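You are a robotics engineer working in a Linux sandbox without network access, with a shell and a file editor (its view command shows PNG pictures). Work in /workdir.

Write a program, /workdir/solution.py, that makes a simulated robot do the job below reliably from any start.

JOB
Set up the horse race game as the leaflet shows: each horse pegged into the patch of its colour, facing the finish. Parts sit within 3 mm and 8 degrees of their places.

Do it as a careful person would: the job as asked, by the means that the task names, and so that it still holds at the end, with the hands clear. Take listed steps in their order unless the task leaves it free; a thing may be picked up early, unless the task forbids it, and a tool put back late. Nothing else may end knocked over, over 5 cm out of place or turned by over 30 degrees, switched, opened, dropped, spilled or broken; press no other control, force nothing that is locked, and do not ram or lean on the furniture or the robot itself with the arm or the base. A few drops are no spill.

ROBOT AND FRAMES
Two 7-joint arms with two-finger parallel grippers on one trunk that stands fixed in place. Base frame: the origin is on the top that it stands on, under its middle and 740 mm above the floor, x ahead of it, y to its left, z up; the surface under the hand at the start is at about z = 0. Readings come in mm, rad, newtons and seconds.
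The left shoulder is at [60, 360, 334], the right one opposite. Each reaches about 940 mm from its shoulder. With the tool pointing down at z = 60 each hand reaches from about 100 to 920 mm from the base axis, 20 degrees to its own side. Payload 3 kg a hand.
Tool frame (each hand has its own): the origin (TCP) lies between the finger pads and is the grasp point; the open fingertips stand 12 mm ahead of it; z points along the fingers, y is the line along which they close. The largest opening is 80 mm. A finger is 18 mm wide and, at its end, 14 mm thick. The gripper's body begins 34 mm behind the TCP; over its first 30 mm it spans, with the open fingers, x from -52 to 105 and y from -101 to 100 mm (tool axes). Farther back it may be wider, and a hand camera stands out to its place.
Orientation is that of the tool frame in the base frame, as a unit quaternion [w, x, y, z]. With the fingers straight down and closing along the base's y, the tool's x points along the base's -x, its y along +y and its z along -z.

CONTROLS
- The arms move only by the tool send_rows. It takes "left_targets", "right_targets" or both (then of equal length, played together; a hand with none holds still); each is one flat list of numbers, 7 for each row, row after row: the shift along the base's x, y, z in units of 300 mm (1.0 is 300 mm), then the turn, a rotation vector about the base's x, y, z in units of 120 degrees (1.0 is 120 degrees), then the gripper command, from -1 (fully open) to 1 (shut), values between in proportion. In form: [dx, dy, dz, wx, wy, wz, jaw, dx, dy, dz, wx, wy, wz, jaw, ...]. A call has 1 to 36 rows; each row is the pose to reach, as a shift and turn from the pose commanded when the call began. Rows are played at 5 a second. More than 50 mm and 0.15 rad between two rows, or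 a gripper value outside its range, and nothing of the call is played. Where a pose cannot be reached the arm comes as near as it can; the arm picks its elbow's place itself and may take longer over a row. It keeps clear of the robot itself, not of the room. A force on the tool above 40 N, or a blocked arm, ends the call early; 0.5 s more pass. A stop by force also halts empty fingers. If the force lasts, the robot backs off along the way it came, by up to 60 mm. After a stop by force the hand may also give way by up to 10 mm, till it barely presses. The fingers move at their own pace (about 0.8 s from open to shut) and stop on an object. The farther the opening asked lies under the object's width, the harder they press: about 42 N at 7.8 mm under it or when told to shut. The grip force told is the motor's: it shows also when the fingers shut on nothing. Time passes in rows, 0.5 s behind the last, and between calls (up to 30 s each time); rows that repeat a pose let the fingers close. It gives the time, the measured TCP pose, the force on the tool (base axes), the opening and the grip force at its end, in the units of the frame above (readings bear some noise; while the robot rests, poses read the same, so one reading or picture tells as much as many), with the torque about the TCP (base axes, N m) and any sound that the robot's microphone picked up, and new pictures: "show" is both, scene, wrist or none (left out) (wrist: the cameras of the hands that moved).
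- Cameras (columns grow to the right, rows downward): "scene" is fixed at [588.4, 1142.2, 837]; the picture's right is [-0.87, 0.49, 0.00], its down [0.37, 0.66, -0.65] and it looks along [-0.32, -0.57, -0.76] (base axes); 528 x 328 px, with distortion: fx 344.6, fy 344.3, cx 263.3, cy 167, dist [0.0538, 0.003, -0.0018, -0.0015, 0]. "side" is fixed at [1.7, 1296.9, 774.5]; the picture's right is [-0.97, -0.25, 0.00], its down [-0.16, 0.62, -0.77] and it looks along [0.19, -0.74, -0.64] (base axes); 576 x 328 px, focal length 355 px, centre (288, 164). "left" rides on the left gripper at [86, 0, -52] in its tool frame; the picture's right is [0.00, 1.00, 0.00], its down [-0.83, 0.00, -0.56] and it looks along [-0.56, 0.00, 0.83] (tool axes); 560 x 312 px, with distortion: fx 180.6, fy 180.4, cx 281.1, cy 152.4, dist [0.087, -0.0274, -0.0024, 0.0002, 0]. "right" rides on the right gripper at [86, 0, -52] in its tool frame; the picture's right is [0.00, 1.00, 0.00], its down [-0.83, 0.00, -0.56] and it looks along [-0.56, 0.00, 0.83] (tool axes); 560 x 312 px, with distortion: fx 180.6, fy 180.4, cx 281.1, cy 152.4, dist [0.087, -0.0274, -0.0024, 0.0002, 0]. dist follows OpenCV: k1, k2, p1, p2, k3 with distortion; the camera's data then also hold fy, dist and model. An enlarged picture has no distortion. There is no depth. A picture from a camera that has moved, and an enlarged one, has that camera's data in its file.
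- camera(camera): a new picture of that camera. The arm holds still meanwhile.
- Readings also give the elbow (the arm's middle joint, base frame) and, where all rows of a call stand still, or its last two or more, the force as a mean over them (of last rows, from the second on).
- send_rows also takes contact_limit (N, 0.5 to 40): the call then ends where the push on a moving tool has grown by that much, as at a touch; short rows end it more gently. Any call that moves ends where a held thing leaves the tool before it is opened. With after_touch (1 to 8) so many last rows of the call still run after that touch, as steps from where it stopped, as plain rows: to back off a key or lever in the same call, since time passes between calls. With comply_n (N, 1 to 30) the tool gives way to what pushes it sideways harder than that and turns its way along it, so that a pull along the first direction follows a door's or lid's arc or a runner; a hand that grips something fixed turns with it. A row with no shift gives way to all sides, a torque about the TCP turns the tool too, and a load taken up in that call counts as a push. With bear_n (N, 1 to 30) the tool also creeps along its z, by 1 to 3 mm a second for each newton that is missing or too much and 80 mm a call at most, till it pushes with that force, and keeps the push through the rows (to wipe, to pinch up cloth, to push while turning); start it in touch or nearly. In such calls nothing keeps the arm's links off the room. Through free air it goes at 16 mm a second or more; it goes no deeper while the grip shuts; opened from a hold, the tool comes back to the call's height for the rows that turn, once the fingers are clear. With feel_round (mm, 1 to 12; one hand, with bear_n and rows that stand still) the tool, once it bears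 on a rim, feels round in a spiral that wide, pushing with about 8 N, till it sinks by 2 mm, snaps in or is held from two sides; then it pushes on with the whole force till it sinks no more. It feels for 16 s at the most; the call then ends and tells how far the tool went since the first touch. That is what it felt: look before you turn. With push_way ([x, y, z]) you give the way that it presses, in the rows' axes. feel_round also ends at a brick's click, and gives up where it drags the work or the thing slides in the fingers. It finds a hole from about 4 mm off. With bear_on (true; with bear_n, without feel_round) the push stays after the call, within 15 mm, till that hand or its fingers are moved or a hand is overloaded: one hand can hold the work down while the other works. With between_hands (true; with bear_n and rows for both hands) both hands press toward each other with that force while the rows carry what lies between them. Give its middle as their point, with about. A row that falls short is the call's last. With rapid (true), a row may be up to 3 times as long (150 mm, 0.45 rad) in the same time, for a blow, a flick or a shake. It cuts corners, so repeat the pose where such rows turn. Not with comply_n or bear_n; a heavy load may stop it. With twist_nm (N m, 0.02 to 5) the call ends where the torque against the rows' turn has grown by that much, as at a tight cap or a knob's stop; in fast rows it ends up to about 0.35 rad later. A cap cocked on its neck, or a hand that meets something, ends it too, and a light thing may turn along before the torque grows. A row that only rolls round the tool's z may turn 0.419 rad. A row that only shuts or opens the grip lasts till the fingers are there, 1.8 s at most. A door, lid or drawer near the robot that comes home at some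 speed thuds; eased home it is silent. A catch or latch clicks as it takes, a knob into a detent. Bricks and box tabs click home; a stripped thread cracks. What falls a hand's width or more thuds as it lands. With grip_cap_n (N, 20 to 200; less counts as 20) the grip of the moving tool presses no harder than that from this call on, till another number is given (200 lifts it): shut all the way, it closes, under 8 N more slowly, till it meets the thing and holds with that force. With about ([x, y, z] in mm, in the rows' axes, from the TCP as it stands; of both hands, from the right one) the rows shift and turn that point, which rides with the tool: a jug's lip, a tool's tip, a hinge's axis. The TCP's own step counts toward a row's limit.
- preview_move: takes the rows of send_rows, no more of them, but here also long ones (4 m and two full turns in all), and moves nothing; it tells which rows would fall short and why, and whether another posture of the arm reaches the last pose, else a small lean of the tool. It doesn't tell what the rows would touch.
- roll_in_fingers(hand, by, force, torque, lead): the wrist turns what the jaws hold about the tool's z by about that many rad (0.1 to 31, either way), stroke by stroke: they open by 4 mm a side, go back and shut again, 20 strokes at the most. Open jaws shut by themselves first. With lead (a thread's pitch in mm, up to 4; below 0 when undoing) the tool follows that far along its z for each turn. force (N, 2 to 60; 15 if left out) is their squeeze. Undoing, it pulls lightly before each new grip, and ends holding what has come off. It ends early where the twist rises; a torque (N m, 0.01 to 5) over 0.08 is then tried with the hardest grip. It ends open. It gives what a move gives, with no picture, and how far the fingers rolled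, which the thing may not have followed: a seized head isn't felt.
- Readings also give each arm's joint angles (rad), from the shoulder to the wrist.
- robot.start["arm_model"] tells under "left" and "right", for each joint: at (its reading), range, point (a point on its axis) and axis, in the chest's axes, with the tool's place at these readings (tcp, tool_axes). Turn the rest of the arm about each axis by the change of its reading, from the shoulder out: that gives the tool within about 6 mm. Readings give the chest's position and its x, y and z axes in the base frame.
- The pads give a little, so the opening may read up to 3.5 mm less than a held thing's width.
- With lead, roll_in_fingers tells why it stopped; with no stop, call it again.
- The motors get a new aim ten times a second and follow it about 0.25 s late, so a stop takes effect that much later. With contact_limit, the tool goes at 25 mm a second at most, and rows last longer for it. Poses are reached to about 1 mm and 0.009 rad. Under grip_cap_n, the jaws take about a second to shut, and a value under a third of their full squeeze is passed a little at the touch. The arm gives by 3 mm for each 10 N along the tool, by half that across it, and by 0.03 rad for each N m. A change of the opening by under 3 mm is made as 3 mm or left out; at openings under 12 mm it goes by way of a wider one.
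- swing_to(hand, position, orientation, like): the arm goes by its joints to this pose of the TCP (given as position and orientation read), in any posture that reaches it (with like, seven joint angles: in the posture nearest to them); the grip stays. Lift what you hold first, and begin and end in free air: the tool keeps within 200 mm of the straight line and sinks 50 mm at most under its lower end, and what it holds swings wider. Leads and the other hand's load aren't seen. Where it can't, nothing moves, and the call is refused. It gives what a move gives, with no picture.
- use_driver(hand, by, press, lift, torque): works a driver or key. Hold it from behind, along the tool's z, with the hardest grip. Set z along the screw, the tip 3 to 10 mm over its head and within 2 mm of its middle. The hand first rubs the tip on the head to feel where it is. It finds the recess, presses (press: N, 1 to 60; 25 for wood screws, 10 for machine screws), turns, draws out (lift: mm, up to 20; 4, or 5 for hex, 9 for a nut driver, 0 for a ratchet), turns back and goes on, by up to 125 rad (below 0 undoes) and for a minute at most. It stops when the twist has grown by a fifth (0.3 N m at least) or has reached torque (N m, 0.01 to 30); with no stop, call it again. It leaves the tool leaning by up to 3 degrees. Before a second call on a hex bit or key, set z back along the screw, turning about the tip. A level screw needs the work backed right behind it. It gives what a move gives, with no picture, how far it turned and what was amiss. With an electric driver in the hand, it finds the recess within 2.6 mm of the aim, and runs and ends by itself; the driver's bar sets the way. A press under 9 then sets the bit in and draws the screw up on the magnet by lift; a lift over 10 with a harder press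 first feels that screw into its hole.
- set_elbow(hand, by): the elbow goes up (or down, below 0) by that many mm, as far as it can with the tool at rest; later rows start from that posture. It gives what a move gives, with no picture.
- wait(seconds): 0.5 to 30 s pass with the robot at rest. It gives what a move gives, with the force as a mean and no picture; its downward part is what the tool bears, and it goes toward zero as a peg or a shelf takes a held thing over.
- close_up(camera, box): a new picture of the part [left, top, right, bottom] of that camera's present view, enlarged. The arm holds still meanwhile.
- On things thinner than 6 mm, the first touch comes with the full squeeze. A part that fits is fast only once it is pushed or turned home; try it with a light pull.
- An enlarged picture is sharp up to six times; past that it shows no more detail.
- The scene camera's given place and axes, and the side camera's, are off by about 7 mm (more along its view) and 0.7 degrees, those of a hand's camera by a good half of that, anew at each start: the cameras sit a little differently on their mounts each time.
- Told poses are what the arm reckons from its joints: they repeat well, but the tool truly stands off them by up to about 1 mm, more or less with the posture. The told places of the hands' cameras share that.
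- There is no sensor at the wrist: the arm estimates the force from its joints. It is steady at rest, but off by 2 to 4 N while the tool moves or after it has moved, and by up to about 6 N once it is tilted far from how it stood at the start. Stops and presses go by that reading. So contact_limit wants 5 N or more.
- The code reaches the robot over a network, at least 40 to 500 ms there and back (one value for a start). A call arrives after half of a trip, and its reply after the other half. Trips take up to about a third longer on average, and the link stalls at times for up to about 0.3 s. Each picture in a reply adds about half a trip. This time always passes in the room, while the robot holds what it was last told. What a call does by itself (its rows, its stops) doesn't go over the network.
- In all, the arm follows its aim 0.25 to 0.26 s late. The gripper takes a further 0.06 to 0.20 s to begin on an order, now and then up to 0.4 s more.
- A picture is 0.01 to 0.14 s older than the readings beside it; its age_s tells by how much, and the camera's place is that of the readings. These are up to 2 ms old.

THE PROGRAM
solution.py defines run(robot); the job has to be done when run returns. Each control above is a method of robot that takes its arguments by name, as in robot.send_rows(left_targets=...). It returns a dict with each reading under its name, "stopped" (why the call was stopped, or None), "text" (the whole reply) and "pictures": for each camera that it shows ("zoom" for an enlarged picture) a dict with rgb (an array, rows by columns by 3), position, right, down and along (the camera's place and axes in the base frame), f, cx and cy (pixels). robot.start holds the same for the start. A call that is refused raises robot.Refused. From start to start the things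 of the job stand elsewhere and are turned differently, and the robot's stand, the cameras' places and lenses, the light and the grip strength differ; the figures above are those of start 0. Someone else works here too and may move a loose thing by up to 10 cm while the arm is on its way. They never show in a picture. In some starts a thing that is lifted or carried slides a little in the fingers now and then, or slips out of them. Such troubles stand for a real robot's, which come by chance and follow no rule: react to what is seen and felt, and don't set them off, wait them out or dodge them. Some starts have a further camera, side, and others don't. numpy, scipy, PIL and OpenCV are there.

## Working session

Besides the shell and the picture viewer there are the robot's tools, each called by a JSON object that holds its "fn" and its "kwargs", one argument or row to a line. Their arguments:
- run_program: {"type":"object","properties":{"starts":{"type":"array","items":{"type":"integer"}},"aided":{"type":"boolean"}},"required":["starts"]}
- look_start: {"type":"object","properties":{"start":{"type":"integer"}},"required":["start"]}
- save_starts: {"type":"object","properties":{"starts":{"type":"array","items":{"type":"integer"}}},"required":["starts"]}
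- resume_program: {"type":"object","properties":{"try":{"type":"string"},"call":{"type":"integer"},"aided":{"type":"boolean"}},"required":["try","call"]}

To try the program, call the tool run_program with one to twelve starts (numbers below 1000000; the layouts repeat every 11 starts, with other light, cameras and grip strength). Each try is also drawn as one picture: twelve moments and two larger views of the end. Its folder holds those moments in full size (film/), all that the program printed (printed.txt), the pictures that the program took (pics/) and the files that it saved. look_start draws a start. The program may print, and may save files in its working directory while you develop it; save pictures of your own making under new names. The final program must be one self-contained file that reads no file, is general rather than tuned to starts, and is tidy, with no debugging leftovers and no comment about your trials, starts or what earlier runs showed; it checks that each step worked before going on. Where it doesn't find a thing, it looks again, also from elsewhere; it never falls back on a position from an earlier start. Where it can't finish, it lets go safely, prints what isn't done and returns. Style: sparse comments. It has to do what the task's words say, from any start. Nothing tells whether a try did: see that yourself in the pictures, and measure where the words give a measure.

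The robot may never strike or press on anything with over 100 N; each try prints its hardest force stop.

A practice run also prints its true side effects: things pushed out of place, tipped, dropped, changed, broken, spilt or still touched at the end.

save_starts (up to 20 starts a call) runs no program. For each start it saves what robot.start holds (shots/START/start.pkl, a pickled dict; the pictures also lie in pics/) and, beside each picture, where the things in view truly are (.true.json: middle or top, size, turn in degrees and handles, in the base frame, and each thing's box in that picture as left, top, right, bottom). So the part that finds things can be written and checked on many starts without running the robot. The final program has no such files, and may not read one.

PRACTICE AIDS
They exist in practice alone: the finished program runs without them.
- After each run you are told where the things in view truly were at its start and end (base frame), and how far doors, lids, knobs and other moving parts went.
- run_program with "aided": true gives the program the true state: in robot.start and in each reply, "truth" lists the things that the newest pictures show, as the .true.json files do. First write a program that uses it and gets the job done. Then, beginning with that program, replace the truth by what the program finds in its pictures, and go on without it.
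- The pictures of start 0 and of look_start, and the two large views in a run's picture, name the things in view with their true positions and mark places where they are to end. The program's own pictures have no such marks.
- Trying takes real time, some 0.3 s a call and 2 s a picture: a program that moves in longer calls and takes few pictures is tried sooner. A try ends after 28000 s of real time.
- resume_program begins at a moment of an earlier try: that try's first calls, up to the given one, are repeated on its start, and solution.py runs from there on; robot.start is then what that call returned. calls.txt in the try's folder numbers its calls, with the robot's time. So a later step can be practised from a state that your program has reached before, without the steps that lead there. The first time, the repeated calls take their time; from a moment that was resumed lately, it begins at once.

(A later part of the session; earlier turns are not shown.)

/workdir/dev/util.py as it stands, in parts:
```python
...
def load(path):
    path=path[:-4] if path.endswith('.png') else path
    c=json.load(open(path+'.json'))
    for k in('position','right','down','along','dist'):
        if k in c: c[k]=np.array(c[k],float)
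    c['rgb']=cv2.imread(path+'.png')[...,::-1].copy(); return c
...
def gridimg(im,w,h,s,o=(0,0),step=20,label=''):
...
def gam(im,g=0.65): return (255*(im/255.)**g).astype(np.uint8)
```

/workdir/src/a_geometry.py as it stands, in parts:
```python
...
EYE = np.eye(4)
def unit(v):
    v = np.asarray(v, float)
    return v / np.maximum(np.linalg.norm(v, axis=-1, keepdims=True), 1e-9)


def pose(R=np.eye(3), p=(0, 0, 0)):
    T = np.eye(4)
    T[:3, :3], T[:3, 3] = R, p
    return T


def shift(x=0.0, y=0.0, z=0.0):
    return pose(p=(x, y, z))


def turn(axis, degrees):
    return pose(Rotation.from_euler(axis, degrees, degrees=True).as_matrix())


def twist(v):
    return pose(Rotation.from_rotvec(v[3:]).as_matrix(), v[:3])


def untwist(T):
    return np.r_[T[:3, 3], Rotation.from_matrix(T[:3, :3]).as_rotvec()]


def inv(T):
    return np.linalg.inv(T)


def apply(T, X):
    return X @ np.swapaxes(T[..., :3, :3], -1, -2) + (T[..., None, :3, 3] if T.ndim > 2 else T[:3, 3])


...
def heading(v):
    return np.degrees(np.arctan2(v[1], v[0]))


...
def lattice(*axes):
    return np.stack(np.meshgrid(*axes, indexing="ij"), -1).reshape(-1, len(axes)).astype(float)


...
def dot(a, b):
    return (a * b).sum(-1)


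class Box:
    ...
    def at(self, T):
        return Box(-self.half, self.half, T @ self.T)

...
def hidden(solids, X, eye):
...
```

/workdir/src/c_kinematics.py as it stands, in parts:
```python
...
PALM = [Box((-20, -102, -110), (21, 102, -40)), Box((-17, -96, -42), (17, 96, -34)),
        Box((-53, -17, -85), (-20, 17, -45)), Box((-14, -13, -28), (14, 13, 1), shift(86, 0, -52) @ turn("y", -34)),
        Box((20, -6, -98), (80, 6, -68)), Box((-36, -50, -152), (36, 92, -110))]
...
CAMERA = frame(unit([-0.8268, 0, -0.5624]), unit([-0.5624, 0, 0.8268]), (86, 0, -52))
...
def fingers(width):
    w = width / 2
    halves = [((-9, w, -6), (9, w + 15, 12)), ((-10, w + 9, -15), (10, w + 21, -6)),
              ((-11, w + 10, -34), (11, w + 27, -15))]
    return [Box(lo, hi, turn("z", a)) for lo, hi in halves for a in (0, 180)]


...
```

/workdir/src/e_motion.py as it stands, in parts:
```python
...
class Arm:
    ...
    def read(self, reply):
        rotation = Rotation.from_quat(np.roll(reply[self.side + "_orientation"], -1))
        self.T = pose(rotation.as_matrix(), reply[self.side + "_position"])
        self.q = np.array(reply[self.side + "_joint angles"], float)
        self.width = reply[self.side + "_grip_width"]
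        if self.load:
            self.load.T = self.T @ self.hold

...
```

```bash
cd /workdir; cat > src/b_shapes.py <<'E'


# ---------------------------------------------------------------- shapes

# Edge rows: centre, tangent, the two face normals, rounding radius, role, polarity.
CREASE, SMOOTH, PAINT = range(3)
Piece = namedtuple("Piece", "edges skin colour contains")
X_AXIS, Y_AXIS, Z_AXIS = np.eye(3)


def edge_rows(centres, tangent, first, second, radius=0.0, role=CREASE, polarity=0):
    columns = [np.broadcast_to(v, centres.shape) for v in (centres, tangent, first, second)]
    return np.hstack(columns + [np.broadcast_to(v, len(centres))[:, None] for v in (radius, role, polarity)])


def between(a, b, step):
    count = max(1, round(np.linalg.norm(b - a) / step))
    return a + (b - a) * (np.arange(count)[:, None] + .5) / count


def prism(outline, half, colour, rounding=0.0, step=1.6, y=0.0):
    """An anticlockwise outline in x and z, drawn out along y."""
    outline = np.array(outline, float)
    corners = np.c_[outline[:, 0], np.full(len(outline), y), outline[:, 1]]
    sides = unit(np.roll(corners, -1, 0) - corners)
    normals = np.cross(Y_AXIS, sides)
    edges, skin = [], []
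    for a, b, side, normal, before in zip(corners, np.roll(corners, -1, 0), sides, normals, np.roll(normals, 1, 0)):
        rim = between(a, b, step)
        for face in (Y_AXIS, -Y_AXIS):
            edges.append(edge_rows(rim + face * (half - rounding) - normal * rounding, side, normal, face, rounding))
        if before @ side < 0:
            across = between(a - half * Y_AXIS, a + half * Y_AXIS, step) - (normal + before) * rounding
            edges.append(edge_rows(across, Y_AXIS, normal, before, rounding, CREASE if normal @ before < .85 else SMOOTH))
        wall = (rim[:, None] + between(-half * Y_AXIS, half * Y_AXIS, step)).reshape(-1, 3)
        skin.append(np.hstack([wall, np.broadcast_to(normal, wall.shape)]))

    def contains(X):
        inside = np.zeros(X.shape[:-1], bool)
        for (x0, z0), (x1, z1) in zip(outline, np.roll(outline, -1, 0)):
            if z0 != z1:
                inside ^= ((z0 > X[..., 2]) != (z1 > X[..., 2])) & (X[..., 0] < x0 + (X[..., 2] - z0) * (x1 - x0) / (z1 - z0))
        return inside & (np.abs(X[..., 1] - y) < half)

    lo, hi = corners.min(0), corners.max(0)
    sheet = lattice(np.arange(lo[0] + step / 2, hi[0], step), [y], np.arange(lo[2] + step / 2, hi[2], step))
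    sheet = sheet[contains(sheet)]
    skin += [np.hstack([sheet + face * half, np.broadcast_to(face, sheet.shape)]) for face in (Y_AXIS, -Y_AXIS)]
    return Piece(np.vstack(edges), np.vstack(skin), colour, contains)


def slab(x0, x1, z0, z1, half, colour, rounding=0.0, step=1.6):
    return prism([(x0, z0), (x1, z0), (x1, z1), (x0, z1)], half, colour, rounding, step)


def lathe(profile, colour, x=0.0, step=1.6):
    """A profile of radius and height, from the bottom up, turned about z."""
    profile, origin = np.array(profile, float), x * X_AXIS
    slopes = unit(np.diff(profile, axis=0))

    def around(radial, height, angles):
        return np.c_[radial * np.cos(angles), radial * np.sin(angles), np.full(len(angles), height)]

    def circle(radius):
        return np.linspace(0, 2 * np.pi, max(6, round(2 * np.pi * radius / step)), endpoint=False)

    edges, skin, sectors = [], [], np.arange(8) * np.pi / 4
    for i, (a, b, (dr, dz)) in enumerate(zip(profile, profile[1:], slopes)):
        for r, z in between(a, b, step):
            skin.append(np.hstack([origin + around(r, z, circle(r)), around(dz, -dr, circle(r))]))
            if dz > .4:
                centres = np.tile(origin + (z + r * dr / dz) * Z_AXIS, (8, 1))
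                edges.append(edge_rows(centres, around(dr, dz, sectors), around(dz, -dr, sectors - np.pi / 8),
                                       around(dz, -dr, sectors + np.pi / 8), r / dz, SMOOTH))
        er, ez = slopes[i - 1]
        if i and er * dz - ez * dr > 0:
            angles = circle(a[0])
            edges.append(edge_rows(origin + around(*a, angles), around(1, 0, angles + np.pi / 2), around(dz, -dr, angles),
                                   around(ez, -er, angles), 0, CREASE if er * dr + ez * dz < .85 else SMOOTH))
    solid = prism(profile, 1, colour).contains

    def contains(X):
        radius = np.hypot(X[..., 0] - x, X[..., 1]) + 1e-3
        return solid(np.stack([radius, 0 * radius, X[..., 2]], -1))

    return Piece(np.vstack(edges), np.vstack(skin), colour, contains)


def stroke(a, b, normal, polarity=0, step=2.5):
    a, b = np.array(a, float), np.array(b, float)
    return edge_rows(between(a, b, step), unit(b - a), normal, normal, 0, PAINT, polarity)


def ring(centre, radius, count, upright=False):
    angles = np.linspace(0, 2 * np.pi, count, endpoint=False)
    out = np.c_[np.cos(angles), np.sin(angles), 0 * angles]
    normal = out if upright else Z_AXIS
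    return edge_rows(centre + radius * out, np.cross(Z_AXIS, out), normal, normal, 0, PAINT)


class Shape:
    """Edges and coloured skin of a thing in its own frame, which has x along it and z up from its seat."""

    def __init__(self, pieces, marks=(), paint=None, boxes=None, convex=False):
        self.edges = np.vstack([p.edges for p in pieces] + list(marks))
        skin = np.vstack([p.skin for p in pieces])
        colours = np.concatenate([np.full(len(p.skin), p.colour, dtype="U8") for p in pieces])
        outer = ~np.any([p.contains(skin[:, :3] + .3 * skin[:, 3:]) for p in pieces], 0)
        self.skin, self.normals, self.colours = skin[outer, :3], skin[outer, 3:], colours[outer]
        if paint:
            paint(self.skin, self.normals, self.colours)
        self.lo, self.hi = self.skin.min(0), self.skin.max(0)
        self.centre, self.size = (self.lo + self.hi) / 2, np.linalg.norm(self.hi - self.lo)
        self.boxes = boxes or [Box(self.lo, self.hi)]
        self.hull = np.vstack([box.skin(max(9, self.size / 25)) for box in self.boxes])
        self.filled = None
        if not convex:
            axes = [np.arange(lo - .75, hi + 1, .5) for lo, hi in zip(self.lo, self.hi)]
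            cells = lattice(*axes).reshape(*map(len, axes), 3)
            self.filled = np.any([p.contains(cells) for p in pieces], 0)

    def shades(self, X, eye):
        """Which points the shape itself hides from the eye."""
        if self.filled is None:
            return np.zeros(len(X), bool)
        ray = unit(eye - X) + 1e-9
        depth = np.maximum((self.lo - X) / ray, (self.hi - X) / ray).min(1).clip(0)
        steps = X[:, None] + ray[:, None] * (depth[:, None] * np.linspace(0, 1, 28) ** 1.5)[..., None]
        cells = np.clip((steps - self.lo + 1) * 2, 0, np.array(self.filled.shape) - 1).astype(int)
        return self.filled[cells[..., 0], cells[..., 1], cells[..., 2]].any(1)

    def lines(self, eye):
        """Edges turned to the eye: points, tangents, outward normals, whether each is a sure one, and polarity."""
        centre, tangent, first, second = (self.edges[:, i:i + 3] for i in (0, 3, 6, 9))
        radius, role, polarity = self.edges[:, 12:].T
        ray = unit(eye - centre - unit(first + second) * radius[:, None])
        a, b = dot(first, ray), dot(second, ray)
        contour = a * b < 0
        outward = unit(np.where(contour[:, None], first * np.abs(b)[:, None] + second * np.abs(a)[:, None], first + second))
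        shown = contour | ((role != SMOOTH) & (np.minimum(a, b) > .12))
        points = centre + outward * radius[:, None]
        return points[shown], tangent[shown], outward[shown], (contour | (role == PAINT))[shown], polarity[shown]
E
cat > src/b2_models.py <<'E'


PATCHES = {"yellow": (-132, 18), "blue": (-68, 54), "red": (-132, 90),
           "black": (-68, -90), "orange": (-132, -54), "purple": (-68, -18)}
BOARD_HEIGHT, BLOCK_HEIGHT, PEG = 22, 20, 10


def board_shape():
    holes = ([(x, y) for x in range(-148, 77, 32) for y in range(-90, 91, 36)]
             + [(x, y) for x in (-152, -56, -24, 72, 116) for y in (-122, 122)] + [(158, 18)])
    marks = [ring(np.array([x, y, 0]), 3.6, 10) for x, y in holes]
    for y, s in itertools.product(range(-108, 109, 36), (1, -1)):
        marks.append(stroke((-175, y + .8 * s, 0), (102, y + .8 * s, 0), Z_AXIS, s, 6))
    for (x, y), s in itertools.product(PATCHES.values(), (1, -1)):
        marks.append(stroke((x - 24, y + 14 * s, 0), (x + 24, y + 14 * s, 0), Z_AXIS, 0, 4))
        marks.append(stroke((x + 28 * s, y - 10, 0), (x + 28 * s, y + 10, 0), Z_AXIS))
    marks += [stroke((x, -108, 0), (x, 108, 0), Z_AXIS, 0, 4) for x in (104, 116, 128)]
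    marks += [stroke((104, y, 0), (128, y, 0), Z_AXIS, 0, 6) for y in range(-108, 109, 12)]

    def paint(X, normals, colours):
        top = normals[:, 2] > .5
        colours[top] = np.where((X[top, 0] > 128) | (np.abs(X[top, 1]) > 108), "green", "")
        for colour, centre in PATCHES.items():
            colours[top & (np.abs(X[:, :2] - centre) < (26, 12)).all(1)] = colour

    return Shape([slab(-180, 180, -BOARD_HEIGHT, 0, 136, "", 1.5, 6)], marks, paint, convex=True)
E
cat > src/d_vision.py <<'E'


# ---------------------------------------------------------------- seeing

class View:
    def __init__(self, picture, mount=EYE, blockers=()):
        axes = np.column_stack([picture[k] for k in ("right", "down", "along")])
        self.told = pose(Rotation.from_matrix(axes).as_matrix(), picture["position"])
        self.tool, self.blockers = self.told @ inv(CAMERA), list(blockers)
        self.f, self.principal = picture["f"], np.array([picture["cx"], picture["cy"]])
        self.size = np.array(picture["rgb"].shape[1::-1])
        self.rgb = cv2.GaussianBlur(picture["rgb"].astype(np.float32), (0, 0), .7)
        tone = np.log(self.rgb + 14)
        grey = tone.mean(2, keepdims=True)
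        self.tone = grey + 2 * (tone - grey)
        self.remount(mount)

    def remount(self, mount):
        self.T = self.told @ mount
        self.eye = self.T[:3, 3]

    def project(self, X):
        d = (X - self.eye) @ self.T[:3, :3]
        return d[..., :2] / np.maximum(d[..., 2:], 1e-3) * self.f + self.principal

    def shows(self, X, blockers=()):
        uv = self.project(X)
        inside = ((uv > 2) & (uv < self.size - 3)).all(-1)
        inside[inside] = ~hidden(self.blockers + list(blockers), X[inside], self.eye)
        return inside

    def sample(self, image, uv):
        uv = np.clip(uv, -1, 2000).astype(np.float32)
        return cv2.remap(image, uv[..., 0], uv[..., 1], cv2.INTER_LINEAR, borderMode=cv2.BORDER_REPLICATE)


def visible_lines(shape, T, view, blockers, most):
    eye = apply(inv(T), view.eye)
    lines = shape.lines(eye)
    keep = np.flatnonzero(view.shows(apply(T, lines[0] + .5 * lines[2]), blockers))
    keep = keep[np.linspace(0, len(keep) - 1, min(len(keep), most)).astype(int)]
    keep = keep[~shape.shades(lines[0][keep] + .55 * lines[2][keep], eye)]
    return [column[keep] for column in lines]


def probe_lines(lines, T, view, spread):
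    """Searches across each edge: its direction, its offset in mm, its weight and how well it is borne out."""
    X, tangent, _, _, polarity = lines
    across = unit(np.cross(tangent, X - apply(inv(T), view.eye)))
    uv = view.project(apply(T, X))
    normal = unit(view.project(apply(T, X + .1 * tangent)) - uv)[:, ::-1] * [1, -1]
    scale = dot(view.project(apply(T, X + .1 * across)) - uv, normal) * 10
    normal, scale = normal * np.sign(scale)[:, None], np.abs(scale) + 1e-6
    sigma = np.maximum(spread * scale, .8)
    pitch = np.maximum(.8, sigma / 3.2)[:, None]
    steps = np.arange(-10, 11) * pitch
    profile = view.sample(view.tone, uv[:, None] + steps[..., None] * normal[:, None])
    change = profile[:, 2:] - profile[:, :-2]
    strength = np.where(polarity[:, None] != 0, (-polarity[:, None] * change.mean(2)).clip(0), np.sqrt((change ** 2).mean(2)))
    before, peak, after = strength[:, :-2], strength[:, 1:-1], strength[:, 2:]
    is_peak = (peak > before) & (peak >= after)
    offset = is_peak * (steps[:, 2:-2] + pitch * .5 * (before - after) / np.minimum(before - 2 * peak + after, -1e-6))
    weight = is_peak * peak ** 2 / (peak ** 2 + .01) * np.exp(-.5 * (offset / sigma[:, None]) ** 2)
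    support = weight.max(1)
    weight = weight ** 2 * np.sqrt(peak)
    return across, dot(weight, offset) / (weight.sum(1) + 1e-9) / scale, support * (spread * scale / sigma) ** 2, support


FLAT = (30, 30, .02, .02, .02, 30)
FREE = (30, 30, 30, 30, 30, 30)


def refine(shape, T, views, slack=FLAT, axes=None, spreads=(2.5, 1.5, .8, .4), blockers=(), most=500):
    """Fits the shape's edges to the pictures; slack is how far (mm, degrees) it may leave T along the axes."""
    base = pose(np.eye(3) if axes is None else axes[:3, :3], apply(T, shape.centre))
    stiffness = np.diag(1 / (np.array(slack) * np.repeat([1, np.pi / 180], 3)) ** 2)
    change, start = np.zeros(6), inv(base) @ T
    for spread in spreads:
        lines = [visible_lines(shape, T, view, blockers, most) for view in views]
        seen = [(found, view) for found, view in zip(lines, views) if len(found[0]) > 5]
        for _ in range(3):
            normal, pull, local = stiffness.copy(), -stiffness @ change, inv(base) @ T
            for found, view in seen:
                across, offset, weight, _ = probe_lines(found, T, view, spread)
                across = across @ local[:3, :3].T
                slope = np.hstack([across, np.cross(apply(local, found[0]) - change[:3], across)])
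                weight = weight * np.where(found[3], 1, .5) / (2 * spread) ** 2
                normal += slope.T * weight @ slope
                pull += slope.T * weight @ offset
            change += 1.3 * np.linalg.solve(normal, pull)
            T = base @ twist(change) @ start
    support = [probe_lines(found, T, view, .4)[3][found[3]] for found, view in seen]
    return T, np.concatenate(support + [np.zeros(8)]).mean()


def calibrate(views, board):
    """The camera's true place on its hand and the board's pose, from pictures of the board."""
    for view in views:
        view.remount(EYE)
    fits = [refine(BOARD, board, [view], FREE, spreads=(6, 4, 2.5, 1.5, .8, .4, .4), most=900) for view in views]
    pairs = [(view, T) for view, (T, support) in zip(views, fits) if support > .5]
    corners = lattice((-70, 70), (-60, 60), (0,))

    def misfit(v):
        true = board @ twist(v[6:])
        return np.concatenate([(apply(view.told @ twist(v[:6]) @ inv(view.told) @ T, corners) - apply(true, corners)).ravel()
                               for view, T in pairs] + [v[:6] / np.repeat([4, .008], 3), v[8:11] / [.5, .001, .001]])

    v = least_squares(misfit, np.zeros(12), loss="soft_l1").x
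    return twist(v[:6]), board @ twist(v[6:]), fits, misfit(v)
E
cat > dev/lib.py <<'E'
import sys,glob,json,time,pickle,os
sys.path.insert(0,'/workdir/dev')
from util import load,gridimg,gam
for _f in LIBS if 'LIBS' in globals() else ('a_geometry','b_shapes','b2_models','c_kinematics','d_vision'):
    exec(compile(open(f'/workdir/src/{_f}.py').read(),_f,'exec'))
np.set_printoptions(precision=2,suppress=True,linewidth=200)
K=np.array([1,1,1,57.3,57.3,57.3])
def getview(path,mount=EYE,width=80):
    c=load(path); v=View(c,mount); v.raw=c['rgb']; v.blockers=[b.at(v.tool) for b in PALM[:3]+fingers(width)]; return v
def rectv(v,T,w,h,s):
    g=lattice((np.arange(int(h*s))+.5)/s-h/2,(np.arange(int(w*s))+.5)/s-w/2).reshape(int(h*s),int(w*s),2)
    X=apply(T,np.stack([g[...,1],0*g[...,0],-g[...,0]],-1)); uv=v.project(X).astype(np.float32)
    return cv2.remap(v.raw,uv[...,0],uv[...,1],cv2.INTER_CUBIC)
def draw(v,items,z=2,blockers=(),im=None):
    im=cv2.resize(gam(v.raw,.75),None,fx=z,fy=z,interpolation=cv2.INTER_CUBIC) if im is None else im
    for shape,T in items:
        L=visible_lines(shape,T,v,blockers,3000)
        for u,s in zip(v.project(apply(T,L[0])),L[3]):
            cv2.circle(im,(int(((u[0]+.5)*z-.5)*16),int(((u[1]+.5)*z-.5)*16)),14 if z>1 else 8,(0,255,0) if s else (0,255,255),-1,cv2.LINE_AA,4)
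    return im
def save(ims,cols,path='/workdir/dev/g.png'):
    H=max(i.shape[0] for i in ims); W=max(i.shape[1] for i in ims); o=[]
    for i in ims: c=np.zeros((H,W,3),np.uint8); c[:i.shape[0],:i.shape[1]]=i; o.append(c)
    while len(o)%cols: o.append(np.zeros_like(o[0]))
    cv2.imwrite(path,np.vstack([np.hstack(o[i:i+cols]) for i in range(0,len(o),cols)])[...,::-1])
E
cat > dev/t2.py <<'E'
exec(open('/workdir/dev/lib.py').read())
BOARD=board_shape(); D='runs/010_start0/pics/%03d_zoom'; M={}
for side,ids in(('left',(6,10,13,34,38)),('right',(76,80))):
    t=time.time(); vs=[getview(D%i) for i in ids]
    M[side],B,fits,r=calibrate(vs,shift(319,469,22)@turn('z',-92) if side=='left' else B)
    print(time.time()-t,untwist(M[side])*K,untwist(B)*K,[round(f[1],2) for f in fits],np.abs(r[:-9]).max(),r[:-9].std())
pickle.dump(M,open('dev/m010.pkl','wb'))
ims=[]
for i,c,yaw,s in((53,(459,687),-16,-1),(60,(320,925),-27,-1),(57,(459,687),-16,1)):
    v=getview(D%i,M['left']); T=shift(*c,10)@turn('z',yaw)@shift(0,5*s,15)
    ims.append(gridimg(gam(rectv(v,T,70,56,12)),70,56,12,(0,-15),5))
save(ims[:2],2)
E
python3 dev/t2.py
```

```text
0.37949681282043457 [-0.26 -3.5  -3.2  -0.01  0.04  0.35] [319.52 470.42  21.98  -0.    -0.   -91.62] [np.float64(0.74), np.float64(0.83), np.float64(0.83), np.float64(0.81), np.float64(0.76)] 0.5840265386035846 0.14709301521795298
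0.14938879013061523 [ 3.19  1.45 -0.46 -0.14 -0.31 -0.24] [317.97 468.45  21.96  -0.     0.01 -91.76] [np.float64(0.82), np.float64(0.83)] 0.46614765226230404 0.15509920592788032
```

View /workdir/dev/g.png

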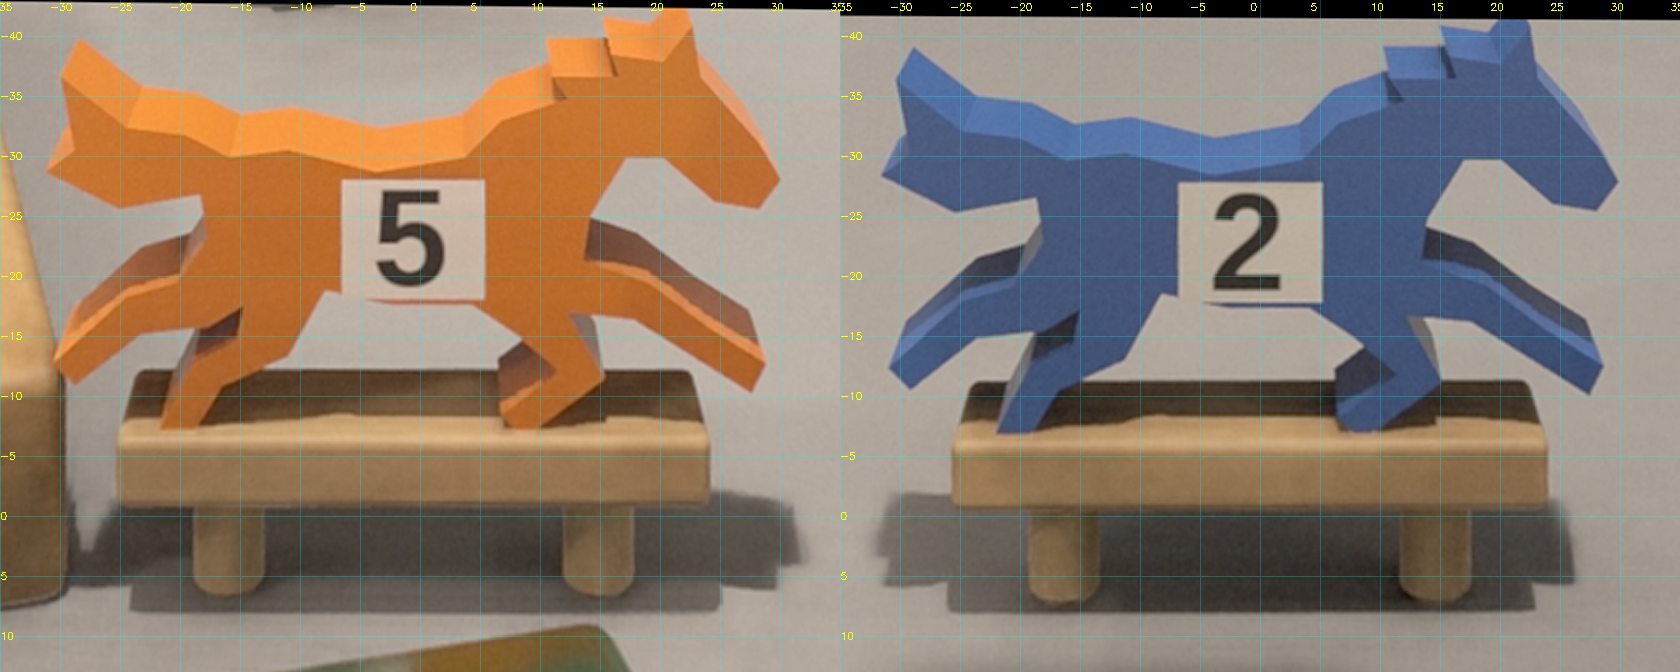

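```bash
cd /workdir; cat > dev/t3.py <<'E'
exec(open('/workdir/dev/lib.py').read())
D='runs/010_start0/pics/%03d_zoom'; M=pickle.load(open('dev/m010.pkl','rb'))
px=[(62,78),(126,127),(186,134),(229,157),(290,150),(376,173),(466,157),(502,118),(568,98),(551,76),(618,76),(605,53),(664,61),(690,26),(700,76),(740,120),(780,180),(760,209),(716,202),(663,157),(627,157),(591,216),(584,260),(646,276),(766,364),(752,392),(636,319),(570,313),(605,378),(536,430),(510,430),(500,410),(556,371),(522,342),(472,304),(390,305),(326,290),(288,356),(222,386),(196,430),(160,430),(196,362),(238,335),(243,306),(200,326),(138,335),(76,384),(54,360),(126,297),(181,277),(205,231),(201,195),(119,209),(47,171),(74,149)]
O=np.array([((u-413.5)/11.82,6+(430-v)/11.82) for u,v in px])[::-1]
def peg(x): return lathe([(0,-10),(1.8,-10),(3,-8.5),(3,0),(0,0)],'wood',x)
def mk(O,h=5):
    lab=[stroke((a[0],s*h,a[1]),(b[0],s*h,b[1]),s*Y_AXIS,0,1.6) for s in(1,-1) for a,b in(((-6,17),(6,17)),((6,17),(6,27)),((6,27),(-6,27)),((-6,27),(-6,17)))]
    return Shape([prism(O,h,'body'),slab(-25,25,0,6,6.5,'wood',.8),peg(-16),peg(16)],lab)
t=time.time(); H=mk(O); print(time.time()-t,len(H.edges),len(H.skin),H.lo,H.hi)
ims=[]
for i,c,yaw in((53,(459,687),-16),(60,(320,925),-27),(57,(459,687),-16),(62,(320,925),-27)):
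    v=getview(D%i,M['left']); T=shift(*c,10)@turn('z',yaw); t=time.time()
    T2,s=refine(H,T,[v],FREE,spreads=(2.5,1.5,.8,.4,.4,.3)); print(untwist(inv(T)@T2)*K,s,time.time()-t)
    ims.append(draw(v,[(H,T2)],1.5)[::-1,::-1])
save(ims,2)
pickle.dump(O,open('dev/O.pkl','wb'))
ims=[]
v=getview(D%42,M['left']); a=heading(np.array([459,155])-v.eye[:2]); ims.append(gridimg(gam(rectv(v,shift(459,155,42)@turn('z',a-90),40,56,12)),40,56,12,(0,-22),5))
v=getview(D%46,M['left']); a=heading(np.array([459,203])-v.eye[:2]); ims.append(gridimg(gam(rectv(v,shift(459,203,62)@turn('z',a-90),30,96,7)),30,96,7,(0,-42),10))
v=getview(D%48,M['left']); a=heading(np.array([459,251])-v.eye[:2]); ims.append(gridimg(gam(rectv(v,shift(459,251,93)@turn('z',a-90),30,36,16)),30,36,16,(0,-73),5))
top=np.hstack([np.pad(i,((0,672-i.shape[0]),(0,0),(0,0))) for i in ims])
v=getview(D%86,M['right']); ims=[top,gridimg(gam(rectv(v,shift(79,110,25)@turn('z',110)@shift(0,-5),120,56,10)),120,56,10,(0,-15),5)]
save(ims,1,'dev/g1.png')
E
python3 dev/t3.py
```

```text
0.12482976913452148 918 2668 [-30.44  -6.5  -10.  ] [30.59  6.5  39.47]
[-0.58  2.6  -0.35 -0.85  0.06  0.23] 0.8413998172417203 0.036444664001464844
[-0.87  2.05 -0.23 -0.85  0.08  0.62] 0.8413058618680193 0.030846118927001953
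[ 0.12  1.07 -0.35  0.24  0.06 -0.26] 0.7945825214568162 0.03040289878845215
[-0.5   1.53 -0.25  0.14  0.15  0.62] 0.7939643984600033 0.027944564819335938
```

View /workdir/dev/g.png

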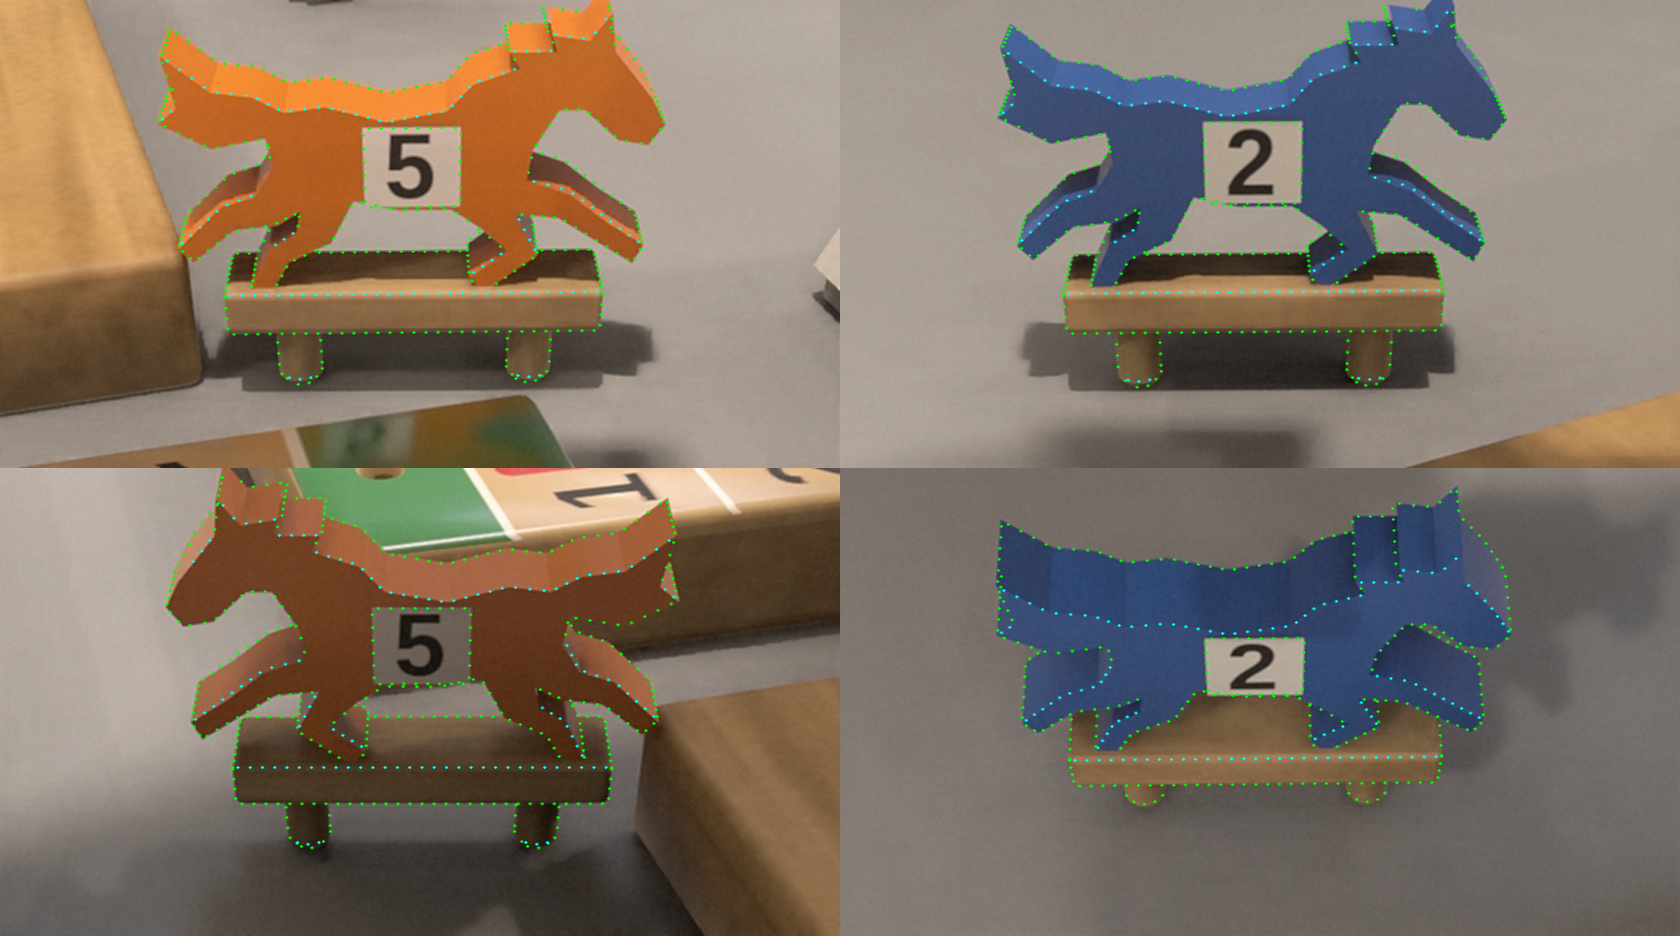

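View /workdir/dev/g1.png

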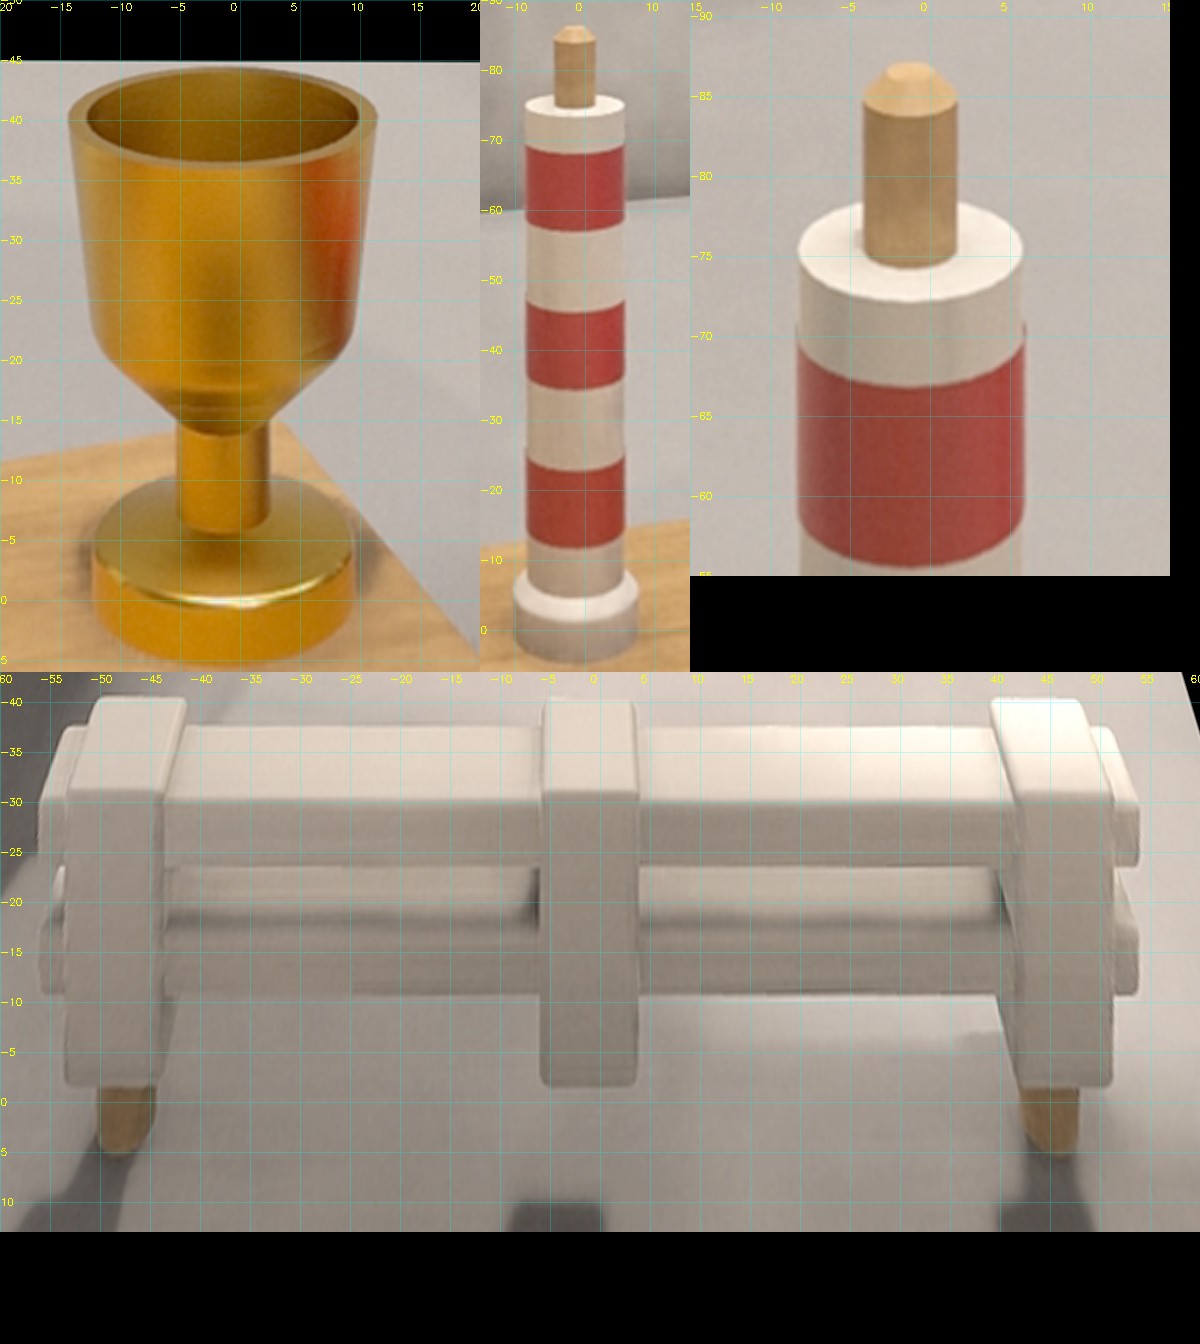

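```bash
cd /workdir; python3 - <<'E'
import pickle,numpy as np,textwrap
O=pickle.load(open('dev/O.pkl','rb')); O[O[:,1]>40,1]=40
txt=', '.join('(%g,_%g)'%(round(x,1),round(z,1)) for x,z in O)
txt=textwrap.fill(txt,116,initial_indent='    ',subsequent_indent='    ',break_on_hyphens=False).replace('_',' ')
s=open('src/b2_models.py').read()
s=s.replace('''BOARD_HEIGHT, BLOCK_HEIGHT, PEG = 22, 20, 10
''','''BOARD_HEIGHT, BLOCK_HEIGHT, PEG, POST_HEIGHT = 22, 20, 10, 76
HORSE_OUTLINE = [
'''+txt+''']


def peg(x=0.0):
    return lathe([(0, -PEG), (1.5, -PEG), (3, 1.5 - PEG), (3, 0), (0, 0)], "wood", x)


def horse_shape():
    label = [(-6, 17), (6, 17), (6, 27), (-6, 27)]
    marks = [stroke((a[0], 5 * s, a[1]), (b[0], 5 * s, b[1]), s * Y_AXIS, 0, 1.6)
             for s in (1, -1) for a, b in zip(label, label[1:] + label[:1])]

    def paint(X, normals, colours):
        colours[(np.abs(normals[:, 1]) > .5) & (np.abs(X[:, 0]) < 6.5) & (np.abs(X[:, 2] - 22) < 5.5)] = ""

    boxes = [Box((-31, -5, 9), (31, 5, 36)), Box((12, -5, 36), (26, 5, 40)), Box((-25, -6.5, 0), (25, 6.5, 9)),
             Box((-19, -3, -PEG), (19, 3, 0))]
    pieces = [prism(HORSE_OUTLINE, 5, "own"), slab(-25, 25, 0, 6, 6.5, "wood", .8), peg(-16), peg(16)]
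    return Shape(pieces, marks, paint, boxes)


def fence_shape():
    posts = [slab(x - 5, x + 5, 0, 30, 5, "own", .8, 2) for x in (-48, 0, 48)]
    rails = [slab(-56, 56, z, z + 7, 4, "own", .8, 2) for z in (8.5, 21.5)]
    boxes = [Box((-56, -5, 8), (56, 5, 30))] + [Box((x - 5, -5, z), (x + 5, 5, 8)) for x, z in ((-48, -PEG), (0, 0), (48, -PEG))]
    return Shape(posts + rails + [peg(-48), peg(48)], boxes=boxes)


def cup_shape():
    profile = [(0, 0), (11, 0), (11, 4.5), (4, 7), (4, 15), (11, 22), (13, 40), (11.5, 40), (9.7, 23), (0, 19)]
    boxes = [Box((-12, -12, 18), (12, 12, 40)), Box((-10, -10, 0), (10, 10, 6)), Box((-3, -3, -PEG), (3, 3, 18))]
    return Shape([lathe(profile, "own"), peg()], boxes=boxes)


def post_shape():
    bands, top = np.linspace(14, 70, 6), POST_HEIGHT
    shaft = lathe([(0, 0), (9, 0), (9, 4), (7, 6), (7, top), (0, top)], "white")
    tip = lathe([(0, top), (3, top), (3, top + 8.5), (1.5, top + PEG), (0, top + PEG)], "wood")

    def paint(X, normals, colours):
        colours[np.searchsorted(bands, X[:, 2]) % 2 == 1] = "own"

    boxes = [Box((-7, -7, 0), (7, 7, top)), Box((-3, -3, -PEG), (3, 3, top + PEG))]
    return Shape([shaft, tip, peg()], [ring(z * Z_AXIS, 7, 24, upright=True) for z in bands], paint, boxes)


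def beam_shape():
    def paint(X, normals, colours):
        colours[(np.abs(normals[:, 1]) > .5) & (np.abs(X[:, 0]) < 64)] = ""

    return Shape([slab(-134, 134, 0, 26, 8, "own", 1.2, 2)], paint=paint, convex=True)


def block_shape(length, width):
    return Shape([slab(-length / 2, length / 2, -BLOCK_HEIGHT, 0, width / 2, "own", 1.5, 5)], convex=True)


def leaflet_shape():
    lean = turn("y", -62)
    outline = apply(lean, np.array([(0, 0, -3), (300, 0, -3), (300, 0, 0), (0, 0, 0.)]))[:, ::2]
    boxes = [Box((0, -210, -3), (300, 210, 0), lean), Box((0, -210, 0), (193, 210, 4)), Box((70, -210, 0), (193, 210, 125))]
    return Shape([prism(outline, 210, "own", 0, 7)], boxes=boxes, convex=True)
''')
s=s.replace('"green", "")','"own", "")')
s+='''

BOARD, LEAFLET, BLOCKS = board_shape(), leaflet_shape(), (block_shape(175, 210), block_shape(130, 240))
HORSE, FENCE, CUP, POST, BEAM = horse_shape(), fence_shape(), cup_shape(), post_shape(), beam_shape()
'''
open('src/b2_models.py','w').write(s)
E
cat > dev/t3.py <<'E'
t0=__import__('time').time()
exec(open('/workdir/dev/lib.py').read()); print(time.time()-t0)
D='runs/010_start0/pics/%03d_zoom'; M=pickle.load(open('dev/m010.pkl','rb'))
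ims=[]
for i,side,S,T in((42,'left',CUP,shift(459,155,20)),(46,'left',POST,shift(459,203,20)),(48,'left',POST,shift(459,251,20)),(86,'right',FENCE,shift(79,110,10)@turn('z',110)),(83,'right',BEAM,shift(349,103,0)@turn('z',-5)),(51,'left',BEAM,shift(349,103,0)@turn('z',-5))):
    v=getview(D%i,M[side]); t=time.time()
    T2,s=refine(S,T,[v],(30,30,1,1,1,30),spreads=(2.5,1.5,.8,.4,.4,.3)); print(untwist(inv(T)@T2)*K,s,time.time()-t)
    ims.append(draw(v,[(S,T2)],1.5)[::-1,::-1])
save(ims,2)
E
python3 dev/t3.py
```

```text
0.7875304222106934
[ 2.7   0.48 -0.35 -0.06  0.11  9.03] 0.7755307646919737 0.02212357521057129
[ 3.6   0.37 -0.51 -0.37 -0.76  5.33] 0.6313280096893916 0.021084070205688477
[ 1.86  0.31 -0.16 -0.11 -0.14  3.42] 0.6947219067026675 0.016387224197387695
[-1.1   0.74 -0.39  0.17  0.22  0.13] 0.6037015880969064 0.031675100326538086
[-0.42  0.85 -1.52  2.05  0.56  0.45] 0.8259361953455485 0.025838851928710938
[ 1.49 -0.85 -1.55 -1.54  0.17  0.06] 0.8042410420195459 0.0236055850982666
```

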